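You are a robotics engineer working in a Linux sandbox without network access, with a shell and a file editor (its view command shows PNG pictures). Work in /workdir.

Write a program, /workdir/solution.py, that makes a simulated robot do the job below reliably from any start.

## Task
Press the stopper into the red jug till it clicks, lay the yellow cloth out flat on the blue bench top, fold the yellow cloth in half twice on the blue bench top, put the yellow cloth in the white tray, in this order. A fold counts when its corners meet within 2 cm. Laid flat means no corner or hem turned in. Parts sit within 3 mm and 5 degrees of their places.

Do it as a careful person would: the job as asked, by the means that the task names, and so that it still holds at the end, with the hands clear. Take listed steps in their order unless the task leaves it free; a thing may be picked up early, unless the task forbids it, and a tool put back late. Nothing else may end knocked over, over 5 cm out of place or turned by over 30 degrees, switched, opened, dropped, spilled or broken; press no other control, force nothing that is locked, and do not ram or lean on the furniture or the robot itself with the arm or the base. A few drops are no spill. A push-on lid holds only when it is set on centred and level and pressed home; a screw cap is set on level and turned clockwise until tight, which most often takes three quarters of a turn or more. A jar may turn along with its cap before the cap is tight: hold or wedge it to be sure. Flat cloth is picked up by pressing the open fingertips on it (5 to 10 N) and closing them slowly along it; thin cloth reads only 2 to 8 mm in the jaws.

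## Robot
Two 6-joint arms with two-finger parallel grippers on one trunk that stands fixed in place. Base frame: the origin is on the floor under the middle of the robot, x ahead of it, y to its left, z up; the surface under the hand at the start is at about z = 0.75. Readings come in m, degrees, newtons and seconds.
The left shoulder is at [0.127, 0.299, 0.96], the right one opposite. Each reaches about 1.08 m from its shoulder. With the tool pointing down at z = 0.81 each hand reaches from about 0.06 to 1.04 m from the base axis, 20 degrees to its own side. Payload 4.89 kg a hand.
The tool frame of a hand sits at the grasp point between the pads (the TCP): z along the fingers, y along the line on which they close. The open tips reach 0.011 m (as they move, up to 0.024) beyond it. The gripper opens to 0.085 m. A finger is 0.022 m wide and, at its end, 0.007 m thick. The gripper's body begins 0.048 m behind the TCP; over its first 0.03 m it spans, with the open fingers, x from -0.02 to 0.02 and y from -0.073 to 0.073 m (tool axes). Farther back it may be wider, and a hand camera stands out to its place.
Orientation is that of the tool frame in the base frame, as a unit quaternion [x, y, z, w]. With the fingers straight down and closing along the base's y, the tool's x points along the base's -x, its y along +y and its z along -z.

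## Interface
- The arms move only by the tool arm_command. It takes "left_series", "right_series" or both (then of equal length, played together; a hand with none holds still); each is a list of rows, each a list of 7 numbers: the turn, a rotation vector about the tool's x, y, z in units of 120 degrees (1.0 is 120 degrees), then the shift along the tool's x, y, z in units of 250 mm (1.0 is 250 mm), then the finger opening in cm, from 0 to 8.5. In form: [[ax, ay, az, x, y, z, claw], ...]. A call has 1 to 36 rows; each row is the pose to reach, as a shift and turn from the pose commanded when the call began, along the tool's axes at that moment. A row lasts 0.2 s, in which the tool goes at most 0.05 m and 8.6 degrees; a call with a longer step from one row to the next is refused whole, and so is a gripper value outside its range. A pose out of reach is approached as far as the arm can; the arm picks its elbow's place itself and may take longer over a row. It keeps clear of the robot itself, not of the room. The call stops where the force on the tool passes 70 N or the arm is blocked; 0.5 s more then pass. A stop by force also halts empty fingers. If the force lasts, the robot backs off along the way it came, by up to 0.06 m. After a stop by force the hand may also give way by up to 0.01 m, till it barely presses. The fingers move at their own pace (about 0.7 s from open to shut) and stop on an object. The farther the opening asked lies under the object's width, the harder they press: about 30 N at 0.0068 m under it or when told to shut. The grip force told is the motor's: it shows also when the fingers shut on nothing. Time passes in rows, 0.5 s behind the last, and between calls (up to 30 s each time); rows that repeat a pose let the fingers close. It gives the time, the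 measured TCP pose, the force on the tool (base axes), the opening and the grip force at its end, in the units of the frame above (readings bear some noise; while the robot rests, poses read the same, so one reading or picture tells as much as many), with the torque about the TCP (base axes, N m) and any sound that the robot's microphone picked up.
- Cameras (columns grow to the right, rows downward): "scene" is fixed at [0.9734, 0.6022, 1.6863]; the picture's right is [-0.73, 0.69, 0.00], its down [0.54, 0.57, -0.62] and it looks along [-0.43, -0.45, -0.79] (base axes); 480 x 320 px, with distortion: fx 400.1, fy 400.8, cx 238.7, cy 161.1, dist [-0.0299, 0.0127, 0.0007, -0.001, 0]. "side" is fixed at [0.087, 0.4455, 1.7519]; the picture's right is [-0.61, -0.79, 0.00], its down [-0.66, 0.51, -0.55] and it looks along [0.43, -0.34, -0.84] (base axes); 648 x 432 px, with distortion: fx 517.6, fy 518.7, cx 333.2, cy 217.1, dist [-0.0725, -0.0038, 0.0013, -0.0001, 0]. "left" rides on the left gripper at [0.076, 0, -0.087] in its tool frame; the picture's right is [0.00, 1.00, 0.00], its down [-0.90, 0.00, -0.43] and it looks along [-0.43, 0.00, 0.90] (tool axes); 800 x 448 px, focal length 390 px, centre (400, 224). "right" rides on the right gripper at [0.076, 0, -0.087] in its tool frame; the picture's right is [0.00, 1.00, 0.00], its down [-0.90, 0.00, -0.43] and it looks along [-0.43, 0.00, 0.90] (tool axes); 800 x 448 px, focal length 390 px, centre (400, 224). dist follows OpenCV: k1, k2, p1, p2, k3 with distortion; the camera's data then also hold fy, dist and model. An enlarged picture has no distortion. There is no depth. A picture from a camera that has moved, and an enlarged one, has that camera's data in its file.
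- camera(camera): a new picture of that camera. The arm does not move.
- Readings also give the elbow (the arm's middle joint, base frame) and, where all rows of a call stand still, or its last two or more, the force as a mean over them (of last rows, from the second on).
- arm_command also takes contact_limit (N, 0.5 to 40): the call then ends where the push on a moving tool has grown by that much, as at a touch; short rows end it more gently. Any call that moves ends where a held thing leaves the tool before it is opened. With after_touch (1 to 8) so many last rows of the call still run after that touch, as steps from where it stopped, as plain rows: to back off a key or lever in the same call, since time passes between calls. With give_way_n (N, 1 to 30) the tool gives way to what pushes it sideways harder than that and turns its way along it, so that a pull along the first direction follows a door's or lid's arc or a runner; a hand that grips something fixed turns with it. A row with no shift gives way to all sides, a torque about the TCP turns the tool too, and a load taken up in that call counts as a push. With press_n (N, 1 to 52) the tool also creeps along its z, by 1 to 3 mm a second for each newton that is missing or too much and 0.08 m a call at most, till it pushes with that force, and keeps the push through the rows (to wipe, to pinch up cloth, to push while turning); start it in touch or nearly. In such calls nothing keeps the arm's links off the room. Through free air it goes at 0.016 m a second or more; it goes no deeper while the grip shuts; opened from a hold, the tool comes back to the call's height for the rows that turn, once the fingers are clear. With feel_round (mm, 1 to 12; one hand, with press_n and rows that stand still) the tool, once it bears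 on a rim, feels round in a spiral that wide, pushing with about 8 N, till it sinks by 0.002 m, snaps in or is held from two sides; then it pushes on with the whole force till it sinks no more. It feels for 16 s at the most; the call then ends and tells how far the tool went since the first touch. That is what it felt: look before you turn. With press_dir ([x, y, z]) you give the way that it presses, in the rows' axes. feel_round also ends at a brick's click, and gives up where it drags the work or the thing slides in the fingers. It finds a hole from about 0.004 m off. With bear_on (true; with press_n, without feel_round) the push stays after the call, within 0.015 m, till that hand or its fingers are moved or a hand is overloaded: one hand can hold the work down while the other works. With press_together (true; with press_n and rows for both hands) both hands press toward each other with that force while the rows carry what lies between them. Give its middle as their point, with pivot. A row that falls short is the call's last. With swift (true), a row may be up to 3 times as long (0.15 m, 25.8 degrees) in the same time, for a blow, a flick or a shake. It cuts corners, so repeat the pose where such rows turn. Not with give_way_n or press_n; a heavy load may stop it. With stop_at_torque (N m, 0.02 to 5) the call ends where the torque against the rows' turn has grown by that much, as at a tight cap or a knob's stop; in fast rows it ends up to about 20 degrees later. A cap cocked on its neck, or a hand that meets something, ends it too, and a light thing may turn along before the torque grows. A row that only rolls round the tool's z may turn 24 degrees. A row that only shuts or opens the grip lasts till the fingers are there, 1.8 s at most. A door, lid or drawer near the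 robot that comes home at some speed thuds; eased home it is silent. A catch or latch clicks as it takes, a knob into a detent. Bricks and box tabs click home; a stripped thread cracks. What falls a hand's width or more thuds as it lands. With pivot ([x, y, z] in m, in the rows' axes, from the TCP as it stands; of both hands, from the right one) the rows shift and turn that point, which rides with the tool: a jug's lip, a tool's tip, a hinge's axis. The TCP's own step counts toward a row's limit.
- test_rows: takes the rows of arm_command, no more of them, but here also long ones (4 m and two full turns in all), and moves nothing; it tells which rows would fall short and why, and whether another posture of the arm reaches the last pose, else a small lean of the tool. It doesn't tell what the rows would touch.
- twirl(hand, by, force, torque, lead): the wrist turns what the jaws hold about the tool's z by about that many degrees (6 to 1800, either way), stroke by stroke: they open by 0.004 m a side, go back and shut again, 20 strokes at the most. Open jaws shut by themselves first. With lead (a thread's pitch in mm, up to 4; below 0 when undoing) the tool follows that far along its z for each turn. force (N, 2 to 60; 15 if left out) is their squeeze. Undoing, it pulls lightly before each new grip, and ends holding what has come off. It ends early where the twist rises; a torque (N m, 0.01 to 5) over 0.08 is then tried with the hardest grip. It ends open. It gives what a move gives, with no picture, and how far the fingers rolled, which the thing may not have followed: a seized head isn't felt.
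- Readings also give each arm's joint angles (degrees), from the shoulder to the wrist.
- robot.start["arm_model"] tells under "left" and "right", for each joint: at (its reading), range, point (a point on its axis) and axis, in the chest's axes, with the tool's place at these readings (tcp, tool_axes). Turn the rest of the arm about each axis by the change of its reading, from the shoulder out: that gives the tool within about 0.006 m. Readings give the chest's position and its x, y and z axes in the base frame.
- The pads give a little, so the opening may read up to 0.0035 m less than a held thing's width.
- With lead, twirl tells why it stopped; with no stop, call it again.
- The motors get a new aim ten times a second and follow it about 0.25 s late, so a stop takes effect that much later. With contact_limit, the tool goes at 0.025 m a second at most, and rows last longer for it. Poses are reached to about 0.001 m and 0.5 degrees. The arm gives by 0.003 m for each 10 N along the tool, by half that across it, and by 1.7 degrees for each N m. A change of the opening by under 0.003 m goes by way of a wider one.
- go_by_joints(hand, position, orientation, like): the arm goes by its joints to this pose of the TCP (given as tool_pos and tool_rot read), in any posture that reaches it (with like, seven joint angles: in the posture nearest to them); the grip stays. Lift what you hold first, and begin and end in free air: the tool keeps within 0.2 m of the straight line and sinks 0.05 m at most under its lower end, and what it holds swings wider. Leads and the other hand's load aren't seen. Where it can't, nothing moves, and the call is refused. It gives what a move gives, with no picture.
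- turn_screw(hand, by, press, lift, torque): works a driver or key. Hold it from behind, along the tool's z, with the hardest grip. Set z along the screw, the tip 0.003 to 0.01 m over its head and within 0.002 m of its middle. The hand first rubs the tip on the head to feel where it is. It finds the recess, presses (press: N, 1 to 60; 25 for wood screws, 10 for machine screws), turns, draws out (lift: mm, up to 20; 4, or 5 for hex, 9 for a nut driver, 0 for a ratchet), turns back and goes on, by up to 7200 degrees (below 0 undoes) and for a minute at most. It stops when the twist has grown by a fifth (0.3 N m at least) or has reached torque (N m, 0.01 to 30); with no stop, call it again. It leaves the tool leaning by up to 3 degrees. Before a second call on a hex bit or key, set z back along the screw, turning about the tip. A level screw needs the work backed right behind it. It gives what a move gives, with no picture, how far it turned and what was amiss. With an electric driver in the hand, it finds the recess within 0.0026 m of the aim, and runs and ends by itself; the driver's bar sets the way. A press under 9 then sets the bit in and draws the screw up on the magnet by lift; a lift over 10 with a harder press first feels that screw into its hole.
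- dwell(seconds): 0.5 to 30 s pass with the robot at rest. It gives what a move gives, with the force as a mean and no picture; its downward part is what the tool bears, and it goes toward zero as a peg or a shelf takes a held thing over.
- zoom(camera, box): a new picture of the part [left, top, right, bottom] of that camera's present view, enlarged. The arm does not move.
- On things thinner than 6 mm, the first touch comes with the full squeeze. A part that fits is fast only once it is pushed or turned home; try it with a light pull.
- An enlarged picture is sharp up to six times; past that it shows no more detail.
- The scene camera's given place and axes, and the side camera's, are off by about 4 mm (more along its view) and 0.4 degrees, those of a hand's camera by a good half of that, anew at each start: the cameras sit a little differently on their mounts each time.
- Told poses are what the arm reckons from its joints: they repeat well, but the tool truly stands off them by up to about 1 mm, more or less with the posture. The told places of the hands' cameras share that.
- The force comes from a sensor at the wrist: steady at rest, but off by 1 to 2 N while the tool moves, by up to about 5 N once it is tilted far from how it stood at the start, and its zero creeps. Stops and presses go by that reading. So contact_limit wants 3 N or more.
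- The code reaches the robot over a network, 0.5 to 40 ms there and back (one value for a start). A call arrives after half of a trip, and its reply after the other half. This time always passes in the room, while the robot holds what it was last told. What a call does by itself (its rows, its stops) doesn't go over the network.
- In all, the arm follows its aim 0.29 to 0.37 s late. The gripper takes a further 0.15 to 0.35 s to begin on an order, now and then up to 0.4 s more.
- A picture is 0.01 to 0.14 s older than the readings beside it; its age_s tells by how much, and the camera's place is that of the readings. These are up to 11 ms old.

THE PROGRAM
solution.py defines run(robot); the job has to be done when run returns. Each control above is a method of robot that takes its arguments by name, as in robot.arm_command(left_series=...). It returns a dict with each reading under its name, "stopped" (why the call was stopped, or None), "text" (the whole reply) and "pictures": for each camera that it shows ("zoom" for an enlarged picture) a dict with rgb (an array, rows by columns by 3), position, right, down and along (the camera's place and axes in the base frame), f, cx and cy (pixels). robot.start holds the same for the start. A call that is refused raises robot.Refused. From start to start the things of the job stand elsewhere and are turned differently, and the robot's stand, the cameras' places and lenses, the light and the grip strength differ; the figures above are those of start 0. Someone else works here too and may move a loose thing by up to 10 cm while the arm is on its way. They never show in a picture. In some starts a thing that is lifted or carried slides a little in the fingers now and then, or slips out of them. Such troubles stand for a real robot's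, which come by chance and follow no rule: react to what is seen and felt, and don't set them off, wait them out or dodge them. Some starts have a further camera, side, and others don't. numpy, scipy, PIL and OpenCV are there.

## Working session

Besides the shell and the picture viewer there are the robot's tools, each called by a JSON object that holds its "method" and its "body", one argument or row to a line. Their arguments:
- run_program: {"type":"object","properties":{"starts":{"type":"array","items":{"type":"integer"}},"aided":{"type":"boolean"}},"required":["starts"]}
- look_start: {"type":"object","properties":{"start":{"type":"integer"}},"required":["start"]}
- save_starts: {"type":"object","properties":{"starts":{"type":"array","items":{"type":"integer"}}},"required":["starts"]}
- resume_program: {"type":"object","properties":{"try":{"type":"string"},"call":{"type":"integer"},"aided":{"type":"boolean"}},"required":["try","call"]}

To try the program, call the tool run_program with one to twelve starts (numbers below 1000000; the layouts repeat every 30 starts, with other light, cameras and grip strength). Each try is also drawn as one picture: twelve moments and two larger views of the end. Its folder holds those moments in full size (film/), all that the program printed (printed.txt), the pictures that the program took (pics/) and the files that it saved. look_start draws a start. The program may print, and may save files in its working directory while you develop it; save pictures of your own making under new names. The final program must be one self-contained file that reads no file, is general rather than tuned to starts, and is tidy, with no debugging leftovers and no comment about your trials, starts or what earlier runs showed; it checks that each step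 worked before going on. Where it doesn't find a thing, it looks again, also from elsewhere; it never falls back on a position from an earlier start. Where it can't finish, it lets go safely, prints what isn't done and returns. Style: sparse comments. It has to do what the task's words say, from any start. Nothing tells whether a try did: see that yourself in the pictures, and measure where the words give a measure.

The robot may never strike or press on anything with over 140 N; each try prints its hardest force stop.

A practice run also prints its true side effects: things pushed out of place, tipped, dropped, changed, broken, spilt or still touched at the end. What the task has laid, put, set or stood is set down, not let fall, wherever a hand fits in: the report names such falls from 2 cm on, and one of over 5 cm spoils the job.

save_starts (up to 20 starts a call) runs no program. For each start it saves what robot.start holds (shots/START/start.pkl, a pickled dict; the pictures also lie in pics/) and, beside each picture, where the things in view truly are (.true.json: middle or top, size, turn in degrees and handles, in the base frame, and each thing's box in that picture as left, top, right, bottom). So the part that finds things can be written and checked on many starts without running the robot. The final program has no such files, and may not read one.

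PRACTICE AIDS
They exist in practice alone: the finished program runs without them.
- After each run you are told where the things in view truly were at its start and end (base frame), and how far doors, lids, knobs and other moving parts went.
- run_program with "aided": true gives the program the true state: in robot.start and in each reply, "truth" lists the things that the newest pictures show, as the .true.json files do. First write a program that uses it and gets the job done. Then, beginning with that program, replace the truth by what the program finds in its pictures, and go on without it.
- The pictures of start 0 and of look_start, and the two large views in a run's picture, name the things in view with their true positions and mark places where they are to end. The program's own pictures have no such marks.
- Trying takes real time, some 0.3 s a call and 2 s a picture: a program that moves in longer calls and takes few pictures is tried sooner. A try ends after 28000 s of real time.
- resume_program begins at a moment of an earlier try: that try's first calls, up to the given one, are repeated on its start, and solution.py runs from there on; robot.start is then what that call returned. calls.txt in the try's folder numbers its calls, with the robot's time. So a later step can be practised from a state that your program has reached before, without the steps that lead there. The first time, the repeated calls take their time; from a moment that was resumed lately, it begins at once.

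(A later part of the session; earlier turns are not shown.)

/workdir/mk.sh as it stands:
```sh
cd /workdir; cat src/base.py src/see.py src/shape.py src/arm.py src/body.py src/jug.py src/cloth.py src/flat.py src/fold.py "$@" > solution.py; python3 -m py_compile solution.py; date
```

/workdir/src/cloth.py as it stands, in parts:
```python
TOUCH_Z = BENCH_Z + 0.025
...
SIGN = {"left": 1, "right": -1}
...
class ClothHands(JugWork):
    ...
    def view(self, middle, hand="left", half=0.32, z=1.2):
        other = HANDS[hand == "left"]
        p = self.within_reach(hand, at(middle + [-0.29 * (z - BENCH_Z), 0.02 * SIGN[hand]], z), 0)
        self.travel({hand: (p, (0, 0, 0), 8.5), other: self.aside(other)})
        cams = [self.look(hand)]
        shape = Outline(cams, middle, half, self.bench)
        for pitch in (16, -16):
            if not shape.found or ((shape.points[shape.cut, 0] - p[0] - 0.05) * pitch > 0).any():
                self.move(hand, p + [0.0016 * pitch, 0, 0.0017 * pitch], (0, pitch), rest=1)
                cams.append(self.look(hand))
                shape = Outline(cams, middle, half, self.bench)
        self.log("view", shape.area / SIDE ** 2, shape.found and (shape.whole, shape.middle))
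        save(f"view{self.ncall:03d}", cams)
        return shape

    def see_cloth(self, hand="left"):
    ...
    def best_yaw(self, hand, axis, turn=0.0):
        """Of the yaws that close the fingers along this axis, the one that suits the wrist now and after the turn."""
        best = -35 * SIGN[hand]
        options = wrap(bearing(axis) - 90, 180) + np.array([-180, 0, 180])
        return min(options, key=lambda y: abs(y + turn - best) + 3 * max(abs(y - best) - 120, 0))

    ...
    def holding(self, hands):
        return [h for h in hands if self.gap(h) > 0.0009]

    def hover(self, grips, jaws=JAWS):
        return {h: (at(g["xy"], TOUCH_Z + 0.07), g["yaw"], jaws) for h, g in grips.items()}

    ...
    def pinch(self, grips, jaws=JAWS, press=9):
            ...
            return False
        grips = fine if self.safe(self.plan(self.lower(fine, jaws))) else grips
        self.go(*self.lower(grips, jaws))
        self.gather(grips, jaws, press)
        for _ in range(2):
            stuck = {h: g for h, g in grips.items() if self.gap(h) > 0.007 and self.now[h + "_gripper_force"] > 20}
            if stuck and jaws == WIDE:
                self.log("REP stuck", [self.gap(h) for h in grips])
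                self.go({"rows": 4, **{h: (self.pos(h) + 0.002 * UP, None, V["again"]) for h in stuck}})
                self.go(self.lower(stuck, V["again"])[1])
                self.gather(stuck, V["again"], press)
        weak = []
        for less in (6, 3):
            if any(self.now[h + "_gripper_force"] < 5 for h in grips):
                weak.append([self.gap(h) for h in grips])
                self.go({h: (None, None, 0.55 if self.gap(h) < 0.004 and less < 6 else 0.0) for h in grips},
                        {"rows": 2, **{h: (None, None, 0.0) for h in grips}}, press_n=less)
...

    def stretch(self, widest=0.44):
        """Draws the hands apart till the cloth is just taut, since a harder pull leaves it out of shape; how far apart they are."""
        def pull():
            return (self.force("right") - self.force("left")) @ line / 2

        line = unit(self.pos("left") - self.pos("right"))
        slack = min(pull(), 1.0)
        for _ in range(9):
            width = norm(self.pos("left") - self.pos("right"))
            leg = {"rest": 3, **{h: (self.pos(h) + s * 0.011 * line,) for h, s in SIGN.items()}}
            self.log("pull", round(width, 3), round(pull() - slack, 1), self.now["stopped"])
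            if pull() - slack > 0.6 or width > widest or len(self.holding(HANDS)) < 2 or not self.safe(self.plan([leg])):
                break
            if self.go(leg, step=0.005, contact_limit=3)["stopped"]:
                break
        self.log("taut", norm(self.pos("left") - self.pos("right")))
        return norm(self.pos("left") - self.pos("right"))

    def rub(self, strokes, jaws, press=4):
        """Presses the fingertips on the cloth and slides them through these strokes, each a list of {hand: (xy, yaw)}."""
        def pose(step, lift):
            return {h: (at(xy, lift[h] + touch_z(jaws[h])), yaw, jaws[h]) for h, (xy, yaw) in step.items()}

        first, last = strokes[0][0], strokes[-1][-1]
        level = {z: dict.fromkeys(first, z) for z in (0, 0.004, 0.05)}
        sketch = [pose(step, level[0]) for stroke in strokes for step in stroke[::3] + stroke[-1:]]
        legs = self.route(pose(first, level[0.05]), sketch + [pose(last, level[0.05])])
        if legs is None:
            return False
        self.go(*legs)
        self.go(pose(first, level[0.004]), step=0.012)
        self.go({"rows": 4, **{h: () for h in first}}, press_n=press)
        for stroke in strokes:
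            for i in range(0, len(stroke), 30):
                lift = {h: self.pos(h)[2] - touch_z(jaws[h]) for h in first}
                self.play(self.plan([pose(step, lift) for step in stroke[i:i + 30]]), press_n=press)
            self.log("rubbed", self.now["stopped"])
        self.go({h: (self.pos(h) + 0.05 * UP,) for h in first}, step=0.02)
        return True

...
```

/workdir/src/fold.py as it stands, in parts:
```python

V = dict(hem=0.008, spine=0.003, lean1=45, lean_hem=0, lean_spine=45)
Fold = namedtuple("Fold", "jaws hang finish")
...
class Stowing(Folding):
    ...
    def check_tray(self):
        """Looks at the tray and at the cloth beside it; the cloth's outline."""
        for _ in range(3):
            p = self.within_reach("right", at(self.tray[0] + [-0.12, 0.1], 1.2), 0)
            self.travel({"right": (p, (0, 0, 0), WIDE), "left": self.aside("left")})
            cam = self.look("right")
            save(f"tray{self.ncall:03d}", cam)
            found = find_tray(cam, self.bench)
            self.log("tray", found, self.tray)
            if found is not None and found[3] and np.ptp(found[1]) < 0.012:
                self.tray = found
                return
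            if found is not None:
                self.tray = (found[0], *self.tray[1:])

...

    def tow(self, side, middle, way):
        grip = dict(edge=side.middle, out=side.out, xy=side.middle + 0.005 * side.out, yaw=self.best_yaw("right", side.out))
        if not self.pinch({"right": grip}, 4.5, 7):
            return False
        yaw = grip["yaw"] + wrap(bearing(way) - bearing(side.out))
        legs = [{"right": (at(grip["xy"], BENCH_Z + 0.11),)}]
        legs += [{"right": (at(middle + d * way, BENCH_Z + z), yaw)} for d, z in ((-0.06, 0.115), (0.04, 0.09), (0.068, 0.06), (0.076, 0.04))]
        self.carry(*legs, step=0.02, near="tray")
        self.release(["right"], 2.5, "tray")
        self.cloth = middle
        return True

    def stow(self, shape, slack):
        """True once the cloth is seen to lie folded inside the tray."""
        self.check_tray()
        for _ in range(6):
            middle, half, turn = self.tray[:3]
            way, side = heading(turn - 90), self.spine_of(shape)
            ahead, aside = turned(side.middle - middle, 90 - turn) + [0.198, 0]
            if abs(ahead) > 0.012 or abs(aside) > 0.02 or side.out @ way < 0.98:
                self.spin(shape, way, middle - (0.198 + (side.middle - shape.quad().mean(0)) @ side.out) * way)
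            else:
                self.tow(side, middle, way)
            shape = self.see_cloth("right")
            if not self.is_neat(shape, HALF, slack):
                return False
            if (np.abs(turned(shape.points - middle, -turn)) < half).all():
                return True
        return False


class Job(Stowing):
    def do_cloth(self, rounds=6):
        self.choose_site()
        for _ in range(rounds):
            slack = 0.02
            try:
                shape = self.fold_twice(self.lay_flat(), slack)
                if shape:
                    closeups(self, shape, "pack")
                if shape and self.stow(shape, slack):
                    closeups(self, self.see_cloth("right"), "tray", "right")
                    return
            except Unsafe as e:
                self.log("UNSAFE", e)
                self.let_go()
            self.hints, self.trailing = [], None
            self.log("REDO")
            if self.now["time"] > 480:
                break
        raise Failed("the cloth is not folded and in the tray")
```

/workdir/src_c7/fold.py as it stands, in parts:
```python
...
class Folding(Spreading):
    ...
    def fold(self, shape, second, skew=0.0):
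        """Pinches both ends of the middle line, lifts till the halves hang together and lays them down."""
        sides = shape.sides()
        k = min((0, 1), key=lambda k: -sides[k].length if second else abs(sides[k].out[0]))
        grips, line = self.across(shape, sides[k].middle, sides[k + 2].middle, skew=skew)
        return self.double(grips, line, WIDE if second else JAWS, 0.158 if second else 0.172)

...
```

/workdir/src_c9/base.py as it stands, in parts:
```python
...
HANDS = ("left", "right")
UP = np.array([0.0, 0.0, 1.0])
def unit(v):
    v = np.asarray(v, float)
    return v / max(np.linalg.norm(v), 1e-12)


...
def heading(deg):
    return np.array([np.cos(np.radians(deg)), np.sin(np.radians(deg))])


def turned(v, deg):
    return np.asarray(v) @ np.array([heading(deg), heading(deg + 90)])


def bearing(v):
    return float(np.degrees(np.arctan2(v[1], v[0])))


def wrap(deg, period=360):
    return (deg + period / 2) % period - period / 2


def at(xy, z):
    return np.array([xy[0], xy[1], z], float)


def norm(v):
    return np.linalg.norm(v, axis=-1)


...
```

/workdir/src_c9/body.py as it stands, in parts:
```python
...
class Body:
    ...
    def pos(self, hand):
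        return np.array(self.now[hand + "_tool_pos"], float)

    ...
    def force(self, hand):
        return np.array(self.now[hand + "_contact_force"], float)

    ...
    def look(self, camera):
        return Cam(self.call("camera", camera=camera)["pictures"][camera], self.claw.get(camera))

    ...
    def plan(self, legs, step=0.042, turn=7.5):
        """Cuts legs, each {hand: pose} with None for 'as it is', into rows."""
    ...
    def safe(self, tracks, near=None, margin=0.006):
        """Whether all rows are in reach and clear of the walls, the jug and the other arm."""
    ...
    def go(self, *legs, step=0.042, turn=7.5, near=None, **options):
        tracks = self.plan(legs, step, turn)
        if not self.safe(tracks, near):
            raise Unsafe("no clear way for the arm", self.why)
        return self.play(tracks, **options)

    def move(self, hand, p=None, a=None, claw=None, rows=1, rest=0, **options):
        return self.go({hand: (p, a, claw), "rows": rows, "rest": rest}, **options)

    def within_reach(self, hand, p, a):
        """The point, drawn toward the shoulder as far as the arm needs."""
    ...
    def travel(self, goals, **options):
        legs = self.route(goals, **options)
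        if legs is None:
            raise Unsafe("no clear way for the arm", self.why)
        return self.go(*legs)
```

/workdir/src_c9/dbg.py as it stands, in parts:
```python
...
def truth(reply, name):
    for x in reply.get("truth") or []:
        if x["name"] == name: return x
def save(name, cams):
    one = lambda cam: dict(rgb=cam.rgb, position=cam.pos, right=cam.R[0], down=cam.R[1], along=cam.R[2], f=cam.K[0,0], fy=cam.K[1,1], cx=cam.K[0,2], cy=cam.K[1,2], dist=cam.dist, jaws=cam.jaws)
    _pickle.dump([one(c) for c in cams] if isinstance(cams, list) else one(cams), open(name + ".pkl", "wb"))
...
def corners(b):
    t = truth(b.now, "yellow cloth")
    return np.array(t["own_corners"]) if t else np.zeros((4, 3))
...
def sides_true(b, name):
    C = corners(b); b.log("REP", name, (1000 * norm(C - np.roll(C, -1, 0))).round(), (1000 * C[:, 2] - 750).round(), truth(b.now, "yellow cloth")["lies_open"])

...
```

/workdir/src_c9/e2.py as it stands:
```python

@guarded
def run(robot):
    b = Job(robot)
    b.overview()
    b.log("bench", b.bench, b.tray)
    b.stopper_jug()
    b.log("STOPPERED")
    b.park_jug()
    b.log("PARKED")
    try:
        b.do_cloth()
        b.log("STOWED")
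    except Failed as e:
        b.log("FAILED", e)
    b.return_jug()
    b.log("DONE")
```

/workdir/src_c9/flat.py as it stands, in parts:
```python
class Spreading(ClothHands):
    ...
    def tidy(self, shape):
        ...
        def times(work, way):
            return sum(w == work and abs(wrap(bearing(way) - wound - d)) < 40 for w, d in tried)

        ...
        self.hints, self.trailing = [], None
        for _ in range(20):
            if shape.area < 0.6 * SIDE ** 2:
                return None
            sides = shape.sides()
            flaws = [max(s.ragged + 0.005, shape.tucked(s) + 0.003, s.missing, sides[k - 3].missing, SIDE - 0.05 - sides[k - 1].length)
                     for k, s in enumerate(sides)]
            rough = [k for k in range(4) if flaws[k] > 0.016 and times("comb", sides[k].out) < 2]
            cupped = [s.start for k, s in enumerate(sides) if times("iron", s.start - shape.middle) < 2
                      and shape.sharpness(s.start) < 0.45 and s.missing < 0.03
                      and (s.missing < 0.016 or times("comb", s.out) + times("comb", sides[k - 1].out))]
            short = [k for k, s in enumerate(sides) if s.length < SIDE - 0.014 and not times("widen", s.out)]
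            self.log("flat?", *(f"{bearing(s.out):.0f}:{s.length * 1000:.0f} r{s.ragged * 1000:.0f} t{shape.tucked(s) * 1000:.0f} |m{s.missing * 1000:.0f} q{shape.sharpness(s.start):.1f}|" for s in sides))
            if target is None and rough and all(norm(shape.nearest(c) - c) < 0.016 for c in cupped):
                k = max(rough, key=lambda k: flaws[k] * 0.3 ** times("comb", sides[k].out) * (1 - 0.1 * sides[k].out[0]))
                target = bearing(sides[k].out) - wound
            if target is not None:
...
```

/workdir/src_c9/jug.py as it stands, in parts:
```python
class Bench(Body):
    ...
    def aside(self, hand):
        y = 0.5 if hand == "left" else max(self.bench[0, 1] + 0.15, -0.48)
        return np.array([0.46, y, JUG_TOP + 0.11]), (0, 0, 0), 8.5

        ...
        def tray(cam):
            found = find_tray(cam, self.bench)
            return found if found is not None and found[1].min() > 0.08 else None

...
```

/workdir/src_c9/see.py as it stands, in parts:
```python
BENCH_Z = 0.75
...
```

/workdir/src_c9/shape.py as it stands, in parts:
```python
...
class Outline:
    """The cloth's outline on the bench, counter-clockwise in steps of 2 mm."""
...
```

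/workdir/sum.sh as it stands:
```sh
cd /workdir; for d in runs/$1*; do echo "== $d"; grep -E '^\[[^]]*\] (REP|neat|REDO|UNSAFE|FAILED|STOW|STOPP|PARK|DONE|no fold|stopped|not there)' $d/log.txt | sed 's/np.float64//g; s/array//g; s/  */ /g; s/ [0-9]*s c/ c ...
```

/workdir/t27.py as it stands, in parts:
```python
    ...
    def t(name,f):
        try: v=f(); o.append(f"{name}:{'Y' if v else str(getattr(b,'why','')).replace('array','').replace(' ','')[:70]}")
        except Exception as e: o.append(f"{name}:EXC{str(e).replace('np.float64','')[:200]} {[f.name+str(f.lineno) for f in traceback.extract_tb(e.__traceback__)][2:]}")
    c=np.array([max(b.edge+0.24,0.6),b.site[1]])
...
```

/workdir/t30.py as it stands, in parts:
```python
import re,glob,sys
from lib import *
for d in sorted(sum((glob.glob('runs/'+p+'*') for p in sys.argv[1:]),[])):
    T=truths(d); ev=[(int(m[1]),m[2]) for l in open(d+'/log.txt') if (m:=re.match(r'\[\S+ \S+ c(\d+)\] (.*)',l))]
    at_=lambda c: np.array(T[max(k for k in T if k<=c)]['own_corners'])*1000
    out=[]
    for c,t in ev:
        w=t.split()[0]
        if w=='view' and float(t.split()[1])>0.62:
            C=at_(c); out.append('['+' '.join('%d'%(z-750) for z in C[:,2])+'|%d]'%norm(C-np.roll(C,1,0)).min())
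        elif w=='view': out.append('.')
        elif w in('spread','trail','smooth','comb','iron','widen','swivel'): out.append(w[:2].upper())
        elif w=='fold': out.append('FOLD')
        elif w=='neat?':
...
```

```bash
cd /workdir && python3 - <<'E'
s=open('src/cloth.py').read()
old=open('src_c8/cloth.py').read()
a=s.index('    def stretch(self, widest=0.44):'); b=s.index('    def rub(self')
s=s[:a]+'''    def stretch(self, widest=0.43):
        """Draws the hands apart till the cloth is taut; how far apart they then are."""
        line = self.pos("left") - self.pos("right")
        extra = unit(line) * (widest - norm(line)) / 2
        legs = {h: (self.pos(h) + s * extra,) for h, s in SIGN.items()}
        tension = (self.force("right") - self.force("left")) @ unit(line) / 2
        if len(self.holding(HANDS)) == 2 and tension < 2 and norm(line) < widest and self.safe(self.plan([legs])):
            self.go(legs, step=0.005, contact_limit=3)
        self.log("taut", norm(self.pos("left") - self.pos("right")))
        return norm(self.pos("left") - self.pos("right"))

'''+s[b:]
s=s.replace('''                self.move(hand, p + [0.0016 * pitch, 0, 0.0017 * pitch], (0, pitch), rest=1)
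                cams.append(self.look(hand))
                shape = Outline(cams, middle, half, self.bench)
''','''                leg = {hand: (self.within_reach(hand, p + [0.0016 * pitch, 0, 0.0017 * pitch], (0, pitch)), (0, pitch)), "rest": 1}
                if self.safe(self.plan([leg])):
                    self.go(leg)
                    cams.append(self.look(hand))
                    shape = Outline(cams, middle, half, self.bench)
''')
s=s.replace('''(at(g["xy"], TOUCH_Z + 0.07), g["yaw"], jaws)''','''(at(g["xy"], TOUCH_Z + 0.07), (g["yaw"], 0, g.get("roll", 0)), jaws)''')
s=s.replace('V["again"]','5.0')
open('src/cloth.py','w').write(s)
s=open('src/fold.py').read()
s=s.replace("V = dict(hem=0.008, spine=0.003, lean1=45, lean_hem=0, lean_spine=45)","V = dict(hem=0.008, spine=0.003, lean1=50, lean_hem=20, lean_spine=55)")
s=s.replace("at(self.tray[0] + [-0.12, 0.1], 1.2)","at(self.tray[0] + [-0.14, 0.02], 1.22)")
s=s.replace('''    def tow(self, side, middle, way):
        grip = dict(edge=side.middle, out=side.out, xy=side.middle + 0.005 * side.out, yaw=self.best_yaw("right", side.out))
''','''    def tow(self, side, middle, way, misses):
        """Pinches the spine, with the outer finger the lower and the inner one the farther in after each miss."""
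        grip = dict(edge=side.middle, out=side.out, xy=side.middle + (0.005 - 0.004 * misses) * side.out,
                    yaw=self.best_yaw("right", side.out), roll=2 + 2 * min(misses, 1))
''')
s=s.replace('''        self.check_tray()
        for _ in range(6):
''','''        self.check_tray()
        misses = 0
        for _ in range(8):
''').replace('''                self.tow(side, middle, way)
''','''                misses += not self.tow(side, middle, way, misses)
''')
s=s.replace('''self.now["time"] > 480''','''self.now["time"] > 330''')
open('src/fold.py','w').write(s)
s=open('src/flat.py').read()
s=s.replace("times(\"iron\", s.start - shape.middle) < 2","times(\"iron\", s.start - shape.middle) < 1")
open('src/flat.py','w').write(s)
E
grep -n "stretch(" src_c8/flat.py src/flat.py
cat > src/e11.py <<'E'

def peek_corner(b, hand, k, name):
    C = corners(b); c = C[k]; d = unit(c[:2] - C[:, :2].mean(0))
    yaw = wrap(bearing(d) + 90, 180); p = at(c[:2] - 0.02 * d - 0.035 * heading(yaw), BENCH_Z + 0.075)
    try:
        b.travel({hand: (p, yaw, 8.5)})
        save(f"cure{b.ncall + 1:03d}{name}c{k}", b.look(hand))
    except Unsafe:
        b.look("scene")
    sides_true(b, f"cure {name} c{k}")
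    return corners(b)[k][2] - BENCH_Z

def cure(b, hand, k, how):
    C = corners(b); c = C[k][:2]; q = C[:, :2]
    d = unit(unit(c - q[k - 1]) + unit(c - q[k - 3])); z = C[k][2] - BENCH_Z
    base = c - d * (0.006 if z > 0.011 else 0.012)
    if how == "lay":
        s = base - 0.012 * d; e = base + (z * 0.6) * d
        b.travel({hand: (at(s, TOUCH_Z + 0.05), b.best_yaw(hand, d), 0.0)})
        b.go({hand: (at(s, TOUCH_Z + z * 0.7),)}, {hand: (at(e, TOUCH_Z + 0.003),)}, step=0.008)
        b.go({"rows": 8, hand: ()}, press_n=10)
    else:
        axis = d if how == "diag" else turned(d, 90)
        s = base - (0.012 if how == "diag" else 0.016) * d
        b.travel({hand: (at(s, TOUCH_Z + 0.05), b.best_yaw(hand, axis), 0.5)})
        b.go({hand: (at(s, TOUCH_Z + 0.004),)}, step=0.012)
        b.go({"rows": 4, hand: ()}, {"rows": 4, "ease": True, hand: (None, None, 5.5)}, press_n=9)
    b.go({hand: (b.pos(hand) + 0.05 * UP,)}, step=0.02)

_tidy = Job.tidy
def _tidy2(b, shape):
    shape = _tidy(b, shape)
    if not shape: return shape
    did = False
    for k in range(4):
        C = corners(b)
        if C[k][2] > BENCH_Z + 0.0075 and C[k][0] < 0.88:
            hand = "left" if C[k][1] > 0.0 else "right"; other = HANDS[hand == "left"]
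            try:
                b.travel({other: b.aside(other)})
                z = peek_corner(b, hand, k, "before"); did = True
                for how in ("lay", "hoop", "diag"):
                    if z < 0.005: break
                    cure(b, hand, k, how); z = peek_corner(b, hand, k, how)
            except Unsafe as e: b.log("REP cure unsafe", e)
    return b.see_cloth() if did else shape
Job.tidy = _tidy2
E
sh mk.sh src/dbg.py src/e11.py src/e2.py
```

```text
src_c8/flat.py:84:        taut = self.stretch(0.44) - 0.008
src/flat.py:84:        taut = self.stretch() - 0.008
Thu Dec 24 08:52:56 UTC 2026
```

{"method": "run_program", "body": {
  "starts": [49,50,51,53,55,56],
  "aided": true
}}

```text
start 49: the program ran to its end; ended at 407 s after 200 calls; force stops 0; side effects: none; picture: runs/072_start49/film.png
truly, at the start (base frame, m): small red jug middle [0.427, 0.024, 0.842], turned -112.0 degrees; small black stopper middle [0.42, 0.237, 0.77], turned -11.0 degrees; yellow cloth middle [0.637, 0.179, 0.768], its own corners [[0.521, 0.219, 0.76], [0.586, 0.091, 0.751], [0.636, 0.052, 0.752], [0.662, 0.251, 0.751]], 32% lying open; blue bench top top [0.675, -0.07, 0.75], turned -90.0 degrees; tray top [0.545, -0.39, 0.754], turned -90.0 degrees; white tray middle [0.545, -0.39, 0.766], turned -90.0 degrees
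truly, at the end (base frame, m): small red jug middle [0.428, 0.026, 0.842], turned -112.0 degrees; small black stopper middle [0.424, 0.015, 0.931], turned -11.0 degrees; yellow cloth middle [0.571, 0.0, 0.757], its own corners [[0.652, -0.036, 0.767], [0.669, -0.015, 0.764], [0.633, -0.089, 0.751], [0.639, -0.098, 0.751]], 28% lying open; blue bench top top [0.675, -0.07, 0.75], turned -90.0 degrees; tray top [0.545, -0.39, 0.754], turned -90.0 degrees; white tray middle [0.545, -0.39, 0.766], turned -90.0 degrees

start 50: the program ran to its end; ended at 489 s after 240 calls; force stops 0; side effects: none; picture: runs/072_start50/film.png
truly, at the start (base frame, m): small red jug middle [0.624, 0.325, 0.842], turned -104.0 degrees; small black stopper middle [0.569, 0.443, 0.77], turned 169.0 degrees; yellow cloth middle [0.847, 0.359, 0.769], its own corners [[0.748, 0.396, 0.759], [0.822, 0.29, 0.751], [0.834, 0.233, 0.752], [0.895, 0.393, 0.751]], 30% lying open; blue bench top top [0.825, 0.03, 0.75], turned -90.0 degrees; tray top [0.695, -0.29, 0.754], turned -90.0 degrees
truly, at the end (base frame, m): small red jug middle [0.626, 0.326, 0.842], turned -104.0 degrees; small black stopper middle [0.623, 0.314, 0.931], turned 169.0 degrees; yellow cloth middle [0.694, -0.289, 0.759], its own corners [[0.764, -0.207, 0.755], [0.759, -0.198, 0.756], [0.765, -0.196, 0.758], [0.782, -0.238, 0.758]], 27% lying open; blue bench top top [0.825, 0.03, 0.75], turned -90.0 degrees; tray top [0.695, -0.29, 0.754], turned -90.0 degrees; white tray middle [0.695, -0.29, 0.766], turned -90.0 degrees

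start 51: the program ran to its end; ended at 494 s after 245 calls; force stops 0; side effects: none; picture: runs/072_start51/film.png
truly, at the start (base frame, m): small red jug middle [0.533, 0.198, 0.842], turned 8.0 degrees; small black stopper middle [0.697, 0.394, 0.77], turned 121.0 degrees; yellow cloth middle [0.81, 0.225, 0.77], its own corners [[0.727, 0.273, 0.76], [0.728, 0.157, 0.767], [0.799, 0.073, 0.753], [0.86, 0.32, 0.751]], 32% lying open; blue bench top top [0.775, -0.02, 0.75], turned -90.0 degrees; tray top [0.645, -0.34, 0.754], turned -90.0 degrees; white tray middle [0.645, -0.34, 0.766], turned -90.0 degrees
truly, at the end (base frame, m): small red jug middle [0.532, 0.197, 0.842], turned 8.0 degrees; small black stopper middle [0.544, 0.199, 0.931], turned 120.0 degrees; yellow cloth middle [0.648, -0.354, 0.758], its own corners [[0.727, -0.27, 0.761], [0.725, -0.27, 0.755], [0.732, -0.28, 0.755], [0.732, -0.294, 0.758]], 25% lying open; blue bench top top [0.775, -0.02, 0.75], turned -90.0 degrees; tray top [0.645, -0.34, 0.754], turned -90.0 degrees; white tray middle [0.645, -0.34, 0.766], turned -90.0 degrees

start 53: the program ran to its end; ended at 452 s after 214 calls; force stops 0; side effects: none; picture: runs/072_start53/film.png
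truly, at the start (base frame, m): small red jug middle [0.616, 0.257, 0.842], turned 102.0 degrees; small black stopper middle [0.545, 0.423, 0.77], turned -47.0 degrees; yellow cloth middle [0.773, 0.261, 0.77], its own corners [[0.675, 0.286, 0.754], [0.728, 0.163, 0.751], [0.763, 0.218, 0.782], [0.804, 0.327, 0.751]], 29% lying open; blue bench top top [0.825, -0.02, 0.75], turned -90.0 degrees; tray top [0.695, -0.34, 0.754], turned -90.0 degrees; white tray middle [0.695, -0.34, 0.766], turned -90.0 degrees
truly, at the end (base frame, m): small red jug middle [0.616, 0.257, 0.842], turned 102.0 degrees; small black stopper middle [0.614, 0.268, 0.931], turned -48.0 degrees; yellow cloth middle [0.692, -0.064, 0.754], its own corners [[0.607, 0.004, 0.756], [0.636, 0.031, 0.751], [0.604, 0.001, 0.755], [0.612, 0.003, 0.761]], 27% lying open; blue bench top top [0.825, -0.02, 0.75], turned -90.0 degrees; tray top [0.695, -0.34, 0.754], turned -90.0 degrees; white tray middle [0.695, -0.34, 0.766], turned -90.0 degrees

start 55: the program ran to its end; ended at 433 s after 221 calls; force stops 0; side effects: pc jug on the floor; pc stopper on the floor; picture: runs/072_start55/film.png
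truly, at the start (base frame, m): small red jug middle [0.495, 0.152, 0.842], turned 112.0 degrees; small black stopper middle [0.495, 0.461, 0.77], turned -51.0 degrees; yellow cloth middle [0.688, 0.252, 0.772], its own corners [[0.634, 0.32, 0.769], [0.659, 0.182, 0.751], [0.656, 0.17, 0.756], [0.715, 0.342, 0.751]], 24% lying open; blue bench top top [0.675, -0.02, 0.75], turned -90.0 degrees; tray top [0.545, -0.34, 0.754], turned -90.0 degrees; white tray middle [0.545, -0.34, 0.766], turned -90.0 degrees
truly, at the end (base frame, m): small red jug middle [0.452, 0.155, 0.03], turned -151.0 degrees; small black stopper middle [0.486, 0.072, 0.036], turned 29.0 degrees; yellow cloth middle [0.539, -0.344, 0.758], its own corners [[0.456, -0.271, 0.756], [0.46, -0.267, 0.756], [0.47, -0.264, 0.756], [0.471, -0.279, 0.762]], 27% lying open; blue bench top top [0.675, -0.02, 0.75], turned -90.0 degrees; tray top [0.545, -0.34, 0.754], turned -90.0 degrees
EXC

start 56: the program ran to its end; ended at 114 s after 61 calls; force stops 0; side effects: none; picture: runs/072_start56/film.png
truly, at the start (base frame, m): small red jug middle [0.496, 0.193, 0.842], turned 99.0 degrees; small black stopper middle [0.51, 0.367, 0.77], turned -180.0 degrees; yellow cloth middle [0.678, 0.283, 0.774], its own corners [[0.571, 0.309, 0.751], [0.666, 0.22, 0.751], [0.639, 0.22, 0.787], [0.696, 0.39, 0.751]], 23% lying open; blue bench top top [0.675, 0.03, 0.75], turned -90.0 degrees; tray top [0.545, -0.29, 0.754], turned -90.0 degrees; white tray middle [0.545, -0.29, 0.766], turned -90.0 degrees
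truly, at the end (base frame, m): small red jug middle [0.473, 0.62, 0.782], turned -174.0 degrees; small black stopper middle [0.412, 0.887, 0.77], turned 121.0 degrees; yellow cloth middle [0.678, 0.283, 0.774], its own corners [[0.571, 0.309, 0.751], [0.666, 0.22, 0.751], [0.639, 0.22, 0.787], [0.696, 0.39, 0.751]], 23% lying open; blue bench top top [0.675, 0.03, 0.75], turned -90.0 degrees; tray top [0.545, -0.29, 0.754], turned -90.0 degrees; white tray middle [0.545, -0.29, 0.766], turned -90.0 degrees; yellow dust cap middle [0.482, 0.92, 0.758], turned -90.0 degrees; yellow dust cap middle [0.414, 0.947, 0.758], turned -85.0 degrees; short card strip middle [0.57, 0.98, 0.789], turned -90.0 degrees
EXC
```

```bash
cd /workdir && python3 t30.py 072; sh sum.sh 072 | grep -vE "hang|down|STOPP|PARK" | cut -c1-140
```

```text
072_start49 TR SP SP [1 12 1 4|311] SM [1 13 2 3|311] SW [1 12 2 3|313] CO [1 12 1 3|314] IR [1 12 2 4|320] IR [1 12 2 2|320] [1 12 1 2|323] FOLD e23 e23 FOLD e89 REDO
     
072_start50 TR SP SP SP TR SP [8 11 2 1|139] SM [6 13 2 1|140] SW [8 19 3 1|142] CO [7 1 1 1|319] FOLD e9 e11 FOLD e18 e17 e18 e18 e19 e46 REDO
     
072_start51 TR SP [1 3 1 2|172] [1 3 1 2|172] SP [1 1 2 1|270] SM [1 1 2 1|271] CO [1 1 1 1|323] IR [1 1 2 1|323] IR [1 1 1 1|323] FOLD e13 e14 FOLD e19 e19 e19 e19 e19 e22 e22 e25 .
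072_start53 TR SP SP [1 1 1 1|243] SM [1 1 1 1|223] SW [1 1 1 21|207] CO [1 1 4 17|315] SW [1 1 4 17|312] CO [1 1 4 16|316] IR [1 1 4 17|320] [1 1 4 11|320] FOLD e9 e8 FOLD e43 e44 REDO
     
072_start55 TR TR SP SP [1 1 1 1|119] SM [1 1 2 1|174] CO [1 1 1 1|313] IR [1 1 1 1|318] IR [1 1 1 1|314] FOLD e26 e26 FOLD e23 e20 e18 .
072_start56 
== runs/072_start49
[240.4 c117] REP cure before c1 [320. 321. 327. 322.] [ 1. 12. 2. 2.] 0.98
[250.3 c123] REP cure lay c1 [327. 327. 327. 322.] [ 1. 11. 2. 2.] 0.98
[263.8 c129] REP cure hoop c1 [326. 325. 327. 322.] [ 1. 11. 1. 2.] 0.98
[274.0 c135] REP cure diag c1 [329. 330. 329. 323.] [ 1. 12. 1. 2.] 0.99
[279.5 c139] REP flat [329. 330. 329. 323.] [ 1. 12. 1. 2.] 0.99
[309.5 c154] neat? -91:166/1/2 -1:333/5/4 90:166/2/6 179:329/4/1
[309.5 c154] REP seen spread 335 (+1,-161,z1) (-12,+155,z1) (+6,+170,z1) (+6,-165,z1)
[327.8 c161] neat? -160:166/2/2 -71:332/4/3 19:166/2/5 109:333/3/1
[327.8 c161] REP seen spread 335 (-3,-161,z1) (-8,+156,z1) (+10,+170,z1) (+1,-165,z2)
[346.7 c169] REP stuck [0.004, 0.012]
[360.1 c175] REP stuck [0.004, 0.0124]
[389.3 c191] neat? -92:157/3/3 -16:223/41/1 104:215/41/61 177:155/2/1
[389.3 c191] REP seen spread 89 (+4,-24,z17) (+21,-44,z14) (-15,+30,z1) (-9,+39,z1)
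[389.3 c191] REDO
[389.3 c191] FAILED the cloth is not folded and in the tray
[406.6 c200] DONE
== runs/072_start50
[133.3 c70] not there right
[143.4 c75] not there right
[271.9 c132] REP flat [324. 328. 332. 319.] [7. 1. 1. 1.] 0.98
[302.2 c147] neat? 180:333/1/2 -88:169/2/2 0:333/2/6 92:167/1/7
[302.2 c147] REP seen spread 333 (-3,+164,z10) (-0,+164,z1) (+2,-168,z1) (+3,-160,z1)
[320.1 c154] neat? -159:168/2/3 -72:334/1/6 20:167/1/7 108:338/1/0
[320.1 c154] REP seen spread 334 (-5,+164,z11) (+1,+165,z1) (+2,-169,z1) (+2,-160,z1)
[356.9 c172] neat? -94:176/3/4 -1:176/4/11 89:162/1/6 174:167/2/4
[356.9 c172] REP seen spread 18 (-8,-2,z1) (+7,-5,z2) (+8,+1,z2) (-7,+7,z3)
[359.6 c174] REP pack spread 18 (-8,-2,z1) (+7,-5,z2) (+8,+1,z2) (-7,+7,z3)
[379.9 c183] neat? -176:166/1/9 -90:169/5/7 1:177/2/2 94:178/1/12
[379.9 c183] REP seen spread 18 (-8,-1,z1) (+6,-6,z2) (+7,-0,z2) (-6,+7,z3)
[402.4 c196] neat? -174:166/2/9 -90:166/5/7 1:177/3/3 94:181/2/13
[402.4 c196] REP seen spread 18 (-7,-1,z1) (+6,-6,z1) (+7,+1,z2) (-7,+7,z3)
[415.9 c203] neat? -175:166/1/9 -90:167/5/7 0:177/3/2 94:181/1/13
[415.9 c203] REP seen spread 18 (-7,-2,z1) (+6,-6,z1) (+7,+1,z2) (-7,+7,z3)
[444.9 c218] neat? -173:164/2/9 -89:167/4/6 3:177/4/2 96:179/3/10
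[444.9 c218] REP seen spread 20 (-6,-1,z1) (+7,-6,z2) (+8,+1,z4) (-8,+7,z4)
[474.0 c231] neat? -174:164/2/6 -96:164/6/7 -4:198/19/5 95:195/4/23
[474.0 c231] REP seen spread 46 (+3,-4,z5) (+12,-9,z6) (+14,-3,z8) (-28,+14,z8)
[474.0 c231] REDO
[474.0 c231] FAILED the cloth is not folded and in the tray
[489.3 c240] DONE
== runs/072_start51
[223.4 c107] REP flat [334. 329. 323. 332.] [1. 1. 1. 1.] 0.99
[254.8 c122] neat? -94:170/1/0 0:349/2/6 93:165/1/7 179:329/2/1
[254.8 c122] REP seen spread 343 (-2,-172,z1) (+3,+162,z4) (-1,+170,z5) (+0,-160,z2)
[273.6 c129] neat? -165:169/1/1 -71:347/2/7 21:166/1/7 108:330/1/0
[273.6 c129] REP seen spread 342 (-2,-172,z1) (+4,+160,z4) (-1,+170,z4) (-0,-158,z2)
[290.4 c137] REP stuck [0.0029, 0.0116]
[318.8 c153] neat? -91:175/4/3 2:171/4/9 90:168/1/6 179:166/2/4
[318.8 c153] REP seen spread 19 (+10,-2,z4) (+7,-5,z1) (-7,+3,z1) (-8,+4,z3)
[321.6 c155] REP pack spread 19 (+10,-2,z4) (+7,-5,z1) (-7,+3,z1) (-8,+4,z3)
[342.5 c164] neat? 179:169/2/9 -90:166/1/8 -1:175/6/2 92:168/1/9
[342.5 c164] REP seen spread 19 (+10,-2,z4) (+6,-5,z1) (-8,+3,z1) (-8,+4,z3)
[368.6 c177] neat? -179:170/2/7 -89:167/1/7 1:177/3/1 94:168/2/7
[368.6 c177] REP seen spread 19 (+9,-2,z4) (+7,-5,z1) (-7,+3,z1) (-9,+4,z3)
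[382.8 c184] neat? 180:169/2/8 -90:168/1/6 -0:177/3/2 93:168/2/8
[382.8 c184] REP seen spread 19 (+9,-2,z4) (+7,-5,z1) (-7,+3,z1) (-9,+4,z3)
[403.7 c197] neat? -179:170/2/7 -88:168/1/6 1:175/3/1 94:169/2/8
[403.7 c197] REP seen spread 19 (+8,-2,z4) (+8,-5,z1) (-7,+4,z1) (-10,+4,z3)
[426.2 c210] neat? -179:170/2/6 -87:165/3/6 0:172/3/1 94:169/2/9
[426.2 c210] REP seen spread 22 (+8,-2,z4) (+8,-5,z1) (-6,+4,z1) (-12,+4,z3)
[440.3 c217] neat? -90:166/2/6 -2:173/3/1 91:168/2/8 178:170/2/6
[440.3 c217] REP seen spread 23 (+8,-2,z4) (+9,-5,z1) (-5,+4,z1) (-12,+3,z3)
[475.2 c232] neat? -88:173/5/7 -1:170/2/1 92:172/1/6 179:172/3/3
[475.2 c232] REP seen spread 25 (+9,-2,z11) (+9,-4,z5) (-2,+3,z5) (-15,+3,z8)
[479.4 c236] REP tray spread 25 (+9,-2,z11) (+9,-4,z5) (-2,+3,z5) (-15,+3,z8)
[479.4 c236] STOWED
[494.3 c245] DONE
== runs/072_start53
[284.4 c132] REP cure before c3 [331. 320. 323. 327.] [ 1. 1. 4. 17.] 0.98
[293.6 c138] REP cure lay c3 [331. 320. 324. 329.] [ 1. 1. 4. 13.] 0.98
[308.7 c144] REP cure hoop c3 [331. 320. 322. 323.] [ 1. 1. 4. 11.] 0.98
[318.8 c150] REP cure diag c3 [331. 320. 323. 327.] [ 1. 1. 4. 11.] 0.98
[322.8 c152] REP flat [331. 320. 323. 327.] [ 1. 1. 4. 11.] 0.98
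[356.7 c169] neat? -179:342/2/3 -87:165/2/2 -0:332/3/1 90:170/2/1
[356.7 c169] REP seen spread 331 (+2,-166,z7) (-0,-164,z6) (-1,+164,z1) (-0,+165,z10)
[375.1 c176] neat? -109:346/1/2 -14:168/5/3 70:329/2/3 160:168/1/4
[375.1 c176] REP seen spread 329 (+6,-164,z5) (+4,-164,z4) (-6,+164,z1) (-5,+164,z9)
[412.6 c194] neat? -89:169/4/4 -4:176/16/2 94:182/12/29 -180:166/2/2
[412.6 c194] REP seen spread 43 (-7,-7,z6) (+21,+21,z1) (-9,-10,z5) (-7,-3,z11)
[415.3 c196] REP pack spread 43 (-7,-7,z6) (+21,+21,z1) (-9,-10,z5) (-7,-3,z11)
[436.1 c205] neat? -90:167/2/4 -1:168/3/4 84:181/16/1 -177:186/14/32
[436.1 c205] REP seen spread 44 (-6,-8,z6) (+21,+21,z1) (-9,-11,z5) (-7,-3,z11)
[436.1 c205] REDO
[436.1 c205] FAILED the cloth is not folded and in the tray
[451.7 c214] DONE
== runs/072_start55
[146.1 c72] stopped stopped in row 6 (left hand): the held thing left the tool; the commanded pose is now the measured one
[264.7 c127] REP flat [332. 333. 314. 321.] [1. 1. 1. 1.] 1.0
[298.6 c144] neat? -92:165/2/1 -2:341/8/14 92:175/1/12 180:329/2/1
[298.6 c144] REP seen spread 338 (+12,-164,z1) (+12,-158,z1) (-22,+172,z1) (-4,+152,z1)
[316.9 c151] neat? -106:330/1/3 -19:163/2/1 73:339/3/13 164:168/1/5
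[316.9 c151] REP seen spread 337 (+7,-165,z1) (+8,-158,z1) (-16,+171,z1) (+1,+151,z1)
[353.8 c169] neat? -178:171/1/5 -89:164/1/2 -4:168/6/3 89:181/7/19
[353.8 c169] REP seen spread 23 (-3,-10,z2) (+2,-6,z3) (+12,+8,z2) (-9,+8,z4)
[356.4 c171] REP pack spread 23 (-3,-10,z2) (+2,-6,z3) (+12,+8,z2) (-9,+8,z4)
[376.9 c180] neat? -90:164/1/3 -3:169/3/1 87:174/7/2 -179:179/6/20
[376.9 c180] REP seen spread 21 (-2,-8,z2) (+2,-5,z2) (+11,+8,z1) (-10,+7,z3)
[400.4 c193] neat? -177:172/1/10 -91:167/2/4 1:174/2/3 90:173/3/1
[400.4 c193] REP seen spread 18 (-1,-8,z6) (+3,-4,z6) (+6,+6,z6) (-9,+7,z12)
[404.5 c197] REP tray spread 18 (-1,-8,z6) (+3,-4,z6) (+6,+6,z6) (-9,+7,z12)
[404.5 c197] STOWED
    guess = self.search(red, "red jug")[0]
            ~~~~~~~~~~~^^^^^^^^^^^^^^^^
  File "solution.py", line 702, in search
    raise Failed(f"the {what} was not found")
<run_path>.Failed: the red jug was not found
== runs/072_start56
    self.locate_jug()
    ~~~~~~~~~~~~~~~^^
  File "solution.py", line 767, in locate_jug
    raise Failed("the jug's mouth was not found")
<run_path>.Failed: the jug's mouth was not found
```

```bash
cd /workdir && sed 's/np.float64//g; s/array//g; s/  */ /g' runs/072_start56/log.txt | cut -c1-230 | sed -n '20,50p'; echo; awk '/STOWED/{f=1} f' runs/072_start55/log.txt | sed 's/np.float64//g; s/array//g; s/  */ /g' | cut -c1-230 | head -14; grep -E "jug down|neck" runs/072_start55/log.txt | head -8 | cut -c1-150; cat runs/072_start56/printed.txt | head; python3 - <<'E'
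import json
for s in (55,56):
    last=None
    for l in open(f'/workdir/runs/072_start{s}/truth.jsonl'):
        r=json.loads(l)
        for t in r['truth']:
            if t['name']=='small red jug':
                k=(t['centre'],t['yaw'],t['tilt'],t.get('handles'))
                if k!=last: print(s,r['call'],k)
                last=k
E
```

```text
 c15 t24.4 {} l:3 p[0.4951 0.2039 0.9771] a[120. -0. 0.] f[-0.2 -0.2 -0.1] g0.0475 33.3 
 c16 t26.9 {'contact_limit': 4} l:14 p[0.4957 0.2037 0.9556] a[120. -0. 0.] f[-0.4 -0.6 0.5] g0.0475 33.3 ["stopped in row 10 (left hand): the force on the tool changed by as much as was asked; the commanded pose now lies on the r
[26.9 29s c16] touch 0.0005999999999999339
 c17 t28.4 {} l:1 p[0.4957 0.2037 0.9556] a[120. -0. 0.] f[-0.2 0.1 0.7] g0.0649 0.1 
 c18 t29.5 {} l:2 p[0.4945 0.2042 1.0301] a[120. 0. -0.] f[-0.6 0. -0.1] g0.0649 0.1 
 c19 t36.3 {} l:30 p[0.4953 0.2034 1.03 ] a[-84. -0. -0.] f[-0.2 -0.1 0.3] g0.0847 0.1 r:30 p[ 0.46 -0.4249 1.0598] a[ 0. -0. 0.] f[ 0. 0.3 -0.5] g0.0851 0.0 
 c20 camera {'camera': 'left'}
[36.3 37s c20] neck None [0.4937 0.2023] 0.9962134957313538
 c21 t38.6 {} l:4 p[0.4943 0.2059 0.995 ] a[-84. -0. -0.] f[ 0. -0.5 0.4] g0.0 26.0 
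 c22 t40.7 {'contact_limit': 4} l:7 p[0.4946 0.206 0.9754] a[-84. -0. -0.] f[-0.8 0.3 1.6] g0.0 23.9 ['heard: snap', "stopped in row 7 (left hand): the force on the tool changed by as much as was asked; the commanded pose now lies
 c23 t42.4 {'press_n': 25} l:5 p[0.4947 0.206 0.9753] a[-84. 0. -0.] f[-2.6 0.6 23.7] g0.0 24.2 
[42.4 42s c23] top 0.9753 True
 c24 t43.5 {} l:2 p[0.4939 0.2062 1.0193] a[-84. -0. -0.] f[ 0. -0.1 -0.3] g0.0 25.2 
[43.5 43s c24] STOPPERED
 c25 t44.9 {} l:3 p[0.4942 0.2061 1.0303] a[-84. 0. 0.] f[-0.4 0. -0.1] g0.0851 0.2 r:3 p[ 0.4599 -0.4249 1.0595] a[ 0. -0. 0.] f[ 0. 0.5 -0.2] g0.0851 0.0 
 c26 camera {'camera': 'left'}
[44.9 45s c26] neck None [0.4933 0.2025] 0.9878342151641846
 c27 t46.9 {} l:6 p[0.494 0.2054 0.9254] a[-84. 0. 0.] f[ 0. -0.1 0.2] g0.0851 0.1 
 c28 t48.4 {} l:1 p[0.4941 0.2054 0.9256] a[-84. 0. 0.] f[0.4 0.1 1. ] g0.0572 33.8 
 c29 t53.2 {} l:20 p[0.3944 0.5599 0.9293] a[-84. 0. -0.] f[ 0.4 -1.1 0.2] g0.0519 34.4 ['heard: pop']
 c30 t54.3 {'contact_limit': 4} l:3 p[0.3944 0.5607 0.9293] a[-84. 0. 0.] f[-0.1 0.6 -0.2] g0.0519 33.8 ["stopped in row 3 (left hand): the force on the tool changed by as much as was asked; the commanded pose now lies on the row'
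[54.3 54s c30] jug down True 0.0042999999999999705
 c31 t56.4 {} l:4 p[0.3944 0.5604 1.03 ] a[-84. 0. 0.] f[ 0.1 0.3 -0.6] g0.0851 0.0 ['heard: thud']
 c32 t57.7 {} l:3 p[0.3945 0.5606 1.03 ] a[-84. -0. -0.] f[ 0. 0.2 -0.1] g0.0851 0.0 r:3 p[ 0.46 -0.4247 1.0598] a[ 0. -0. 0.] f[0. 0.4 0. ] g0.0851 0.1 
 c33 camera {'camera': 'left'}
[57.7 58s c33] neck None [0.4279 0.5972] 0.7817872166633606
 c34 t61.5 {} l:14 p[0.6409 0.2697 1.1986] a[ 0. -22. -0.] f[-0.6 -1.3 -0.6] g0.0851 0.0 r:14 p[ 0.6391 -0.1397 1.2005] a[ 0. -22. -0.] f[ 0.9 0.3 -0.8] g0.0851 0.0 
 c35 camera {'camera': 'left'}
 c36 camera {'camera': 'right'}
 c37 t65.4 {} l:15 p[0.4972 0.6052 1.031 ] a[-90. 0. 0.] f[0.1 0. 0.6] g0.0851 0.0 r:15 p[ 0.4596 -0.425 1.0601] a[0. 0. 0.] f[ 0.5 0.5 -0.5] g0.0851 0.0 
 c38 camera {'camera': 'left'}

[404.5 887s c197] STOWED
 c198 t407.6 {} l:12 p[0.3945 0.5161 1.0297] a[-68. -0. 0.] f[-0.1 0. -0.3] g0.0847 0.1 r:12 p[ 0.4599 -0.4698 1.0596] a[ 0. -0. 0.] f[ 0.1 -0.2 0. ] g0.0853 0.2 
 c199 camera {'camera': 'left'}
[407.6 892s c199] neck None [0.393 0.5177] 0.9913858771324158
 c200 t409.7 {} l:6 p[0.394 0.5159 0.9252] a[-68. -0. 0.] f[-0.1 0.3 0. ] g0.0847 0.1 
 c201 t411.1 {} l:1 p[0.3942 0.5159 0.9255] a[-68. -0. 0.] f[0.7 0.6 0.7] g0.0568 34.8 
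 c202 t415.8 {} l:20 p[0.4883 0.1645 0.9311] a[-68. -0. 0.] f[-1.5 0. -1. ] g0.0544 35.1 
 c203 t416.9 {'contact_limit': 4} l:4 p[0.4887 0.1633 0.9307] a[-68. -0. 0.] f[-0.9 -0.7 -0.3] g0.0544 34.8 ["stopped in row 3 (left hand): the force on the tool changed by as much as was asked; the commanded pose now lies on the 
[416.9 901s c203] jug down True 0.005699999999999927
 c204 t419.0 {} l:4 p[0.4885 0.1639 1.0299] a[-68. -0. -0.] f[-0.3 0.1 -0.4] g0.0853 0.0 ['heard: thud']
 c205 t420.2 {} l:3 p[0.4886 0.1638 1.0298] a[-68. -0. 0.] f[-0.3 0. -0.3] g0.0853 0.1 r:3 p[ 0.4598 -0.4696 1.0596] a[ 0. 0. -0.] f[0.1 0. 0.1] g0.0853 0.0 ['heard: thud, thud']
 c206 camera {'camera': 'left'}
[420.2 906s c206] neck None [0.3262 0.0358] 0.0
 c207 t423.5 {} l:12 p[0.6391 0.2684 1.2014] a[ -0. -22. 0.] f[0.7 0.1 0.1] g0.0853 0.0 r:12 p[ 0.6409 -0.1411 1.2006] a[ -0. -22. 0.] f[0.9 0.4 0.1] g0.0853 0.1 
[6.2 8s c5] neck [0.4889 0.1647] [0.4767 0.178 ] 0.2755432724952698
[12.5 12s c7] neck [0.4904 0.1613] [0.5011 0.145 ] 0.23266083002090454
[35.5 35s c20] neck None [0.4879 0.165 ] 0.9900840520858765
[43.9 46s c26] neck None [0.4882 0.1651] 0.9901027679443359
[53.9 56s c30] jug down True 0.00019999999999997797
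[57.1 61s c33] neck None [0.3932 0.5175] 0.9933600425720215
[407.6 892s c199] neck None [0.393  0.5177] 0.9913858771324158
[416.9 901s c203] jug down True 0.005699999999999927
EXC
55 1 ([0.495, 0.152, 0.842], 112.0, 0, [[0.513, 0.109, 0.894]])
55 16 ([0.496, 0.152, 0.842], 112.0, 0, [[0.513, 0.109, 0.894]])
55 17 ([0.495, 0.152, 0.842], 112.0, 0, [[0.513, 0.109, 0.894]])
55 23 ([0.496, 0.152, 0.842], 112.0, 0, [[0.513, 0.109, 0.894]])
55 24 ([0.495, 0.152, 0.842], 112.0, 0, [[0.513, 0.109, 0.894]])
55 28 ([0.496, 0.152, 0.842], 112.0, 0, [[0.513, 0.109, 0.894]])
55 29 ([0.399, 0.505, 0.848], 112.0, 0, [[0.417, 0.462, 0.9]])
55 30 ([0.4, 0.505, 0.842], 112.0, 0, [[0.417, 0.462, 0.894]])
55 31 ([0.4, 0.506, 0.842], 112.0, 0, [[0.418, 0.462, 0.894]])
55 201 ([0.4, 0.505, 0.842], 112.0, 0, [[0.417, 0.462, 0.894]])
55 202 ([0.485, 0.181, 0.841], 112.0, 23, [[0.507, 0.122, 0.871]])
55 203 ([0.485, 0.181, 0.841], 112.0, 23, [[0.507, 0.122, 0.87]])
55 204 ([0.226, 0.084, 0.441], 179.0, 88, [[0.271, 0.03, 0.433]])
55 205 ([0.434, 0.143, 0.037], -151.0, 92, [[0.5, 0.121, 0.039]])
55 206 ([0.432, 0.143, 0.038], -151.0, 90, [[0.498, 0.121, 0.044]])
55 207 ([0.452, 0.155, 0.03], -151.0, 90, [[0.513, 0.129, 0.007]])
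56 1 ([0.496, 0.193, 0.842], 99.0, 0, [[0.503, 0.147, 0.894]])
56 28 ([0.496, 0.193, 0.842], 99.0, 0, [[0.503, 0.146, 0.894]])
56 29 ([0.409, 0.507, 0.849], 110.0, 31, [[0.415, 0.496, 0.918]])
56 30 ([0.409, 0.508, 0.849], 110.0, 31, [[0.415, 0.496, 0.918]])
56 31 ([0.473, 0.62, 0.782], -174.0, 83, [[0.508, 0.676, 0.757]])
```

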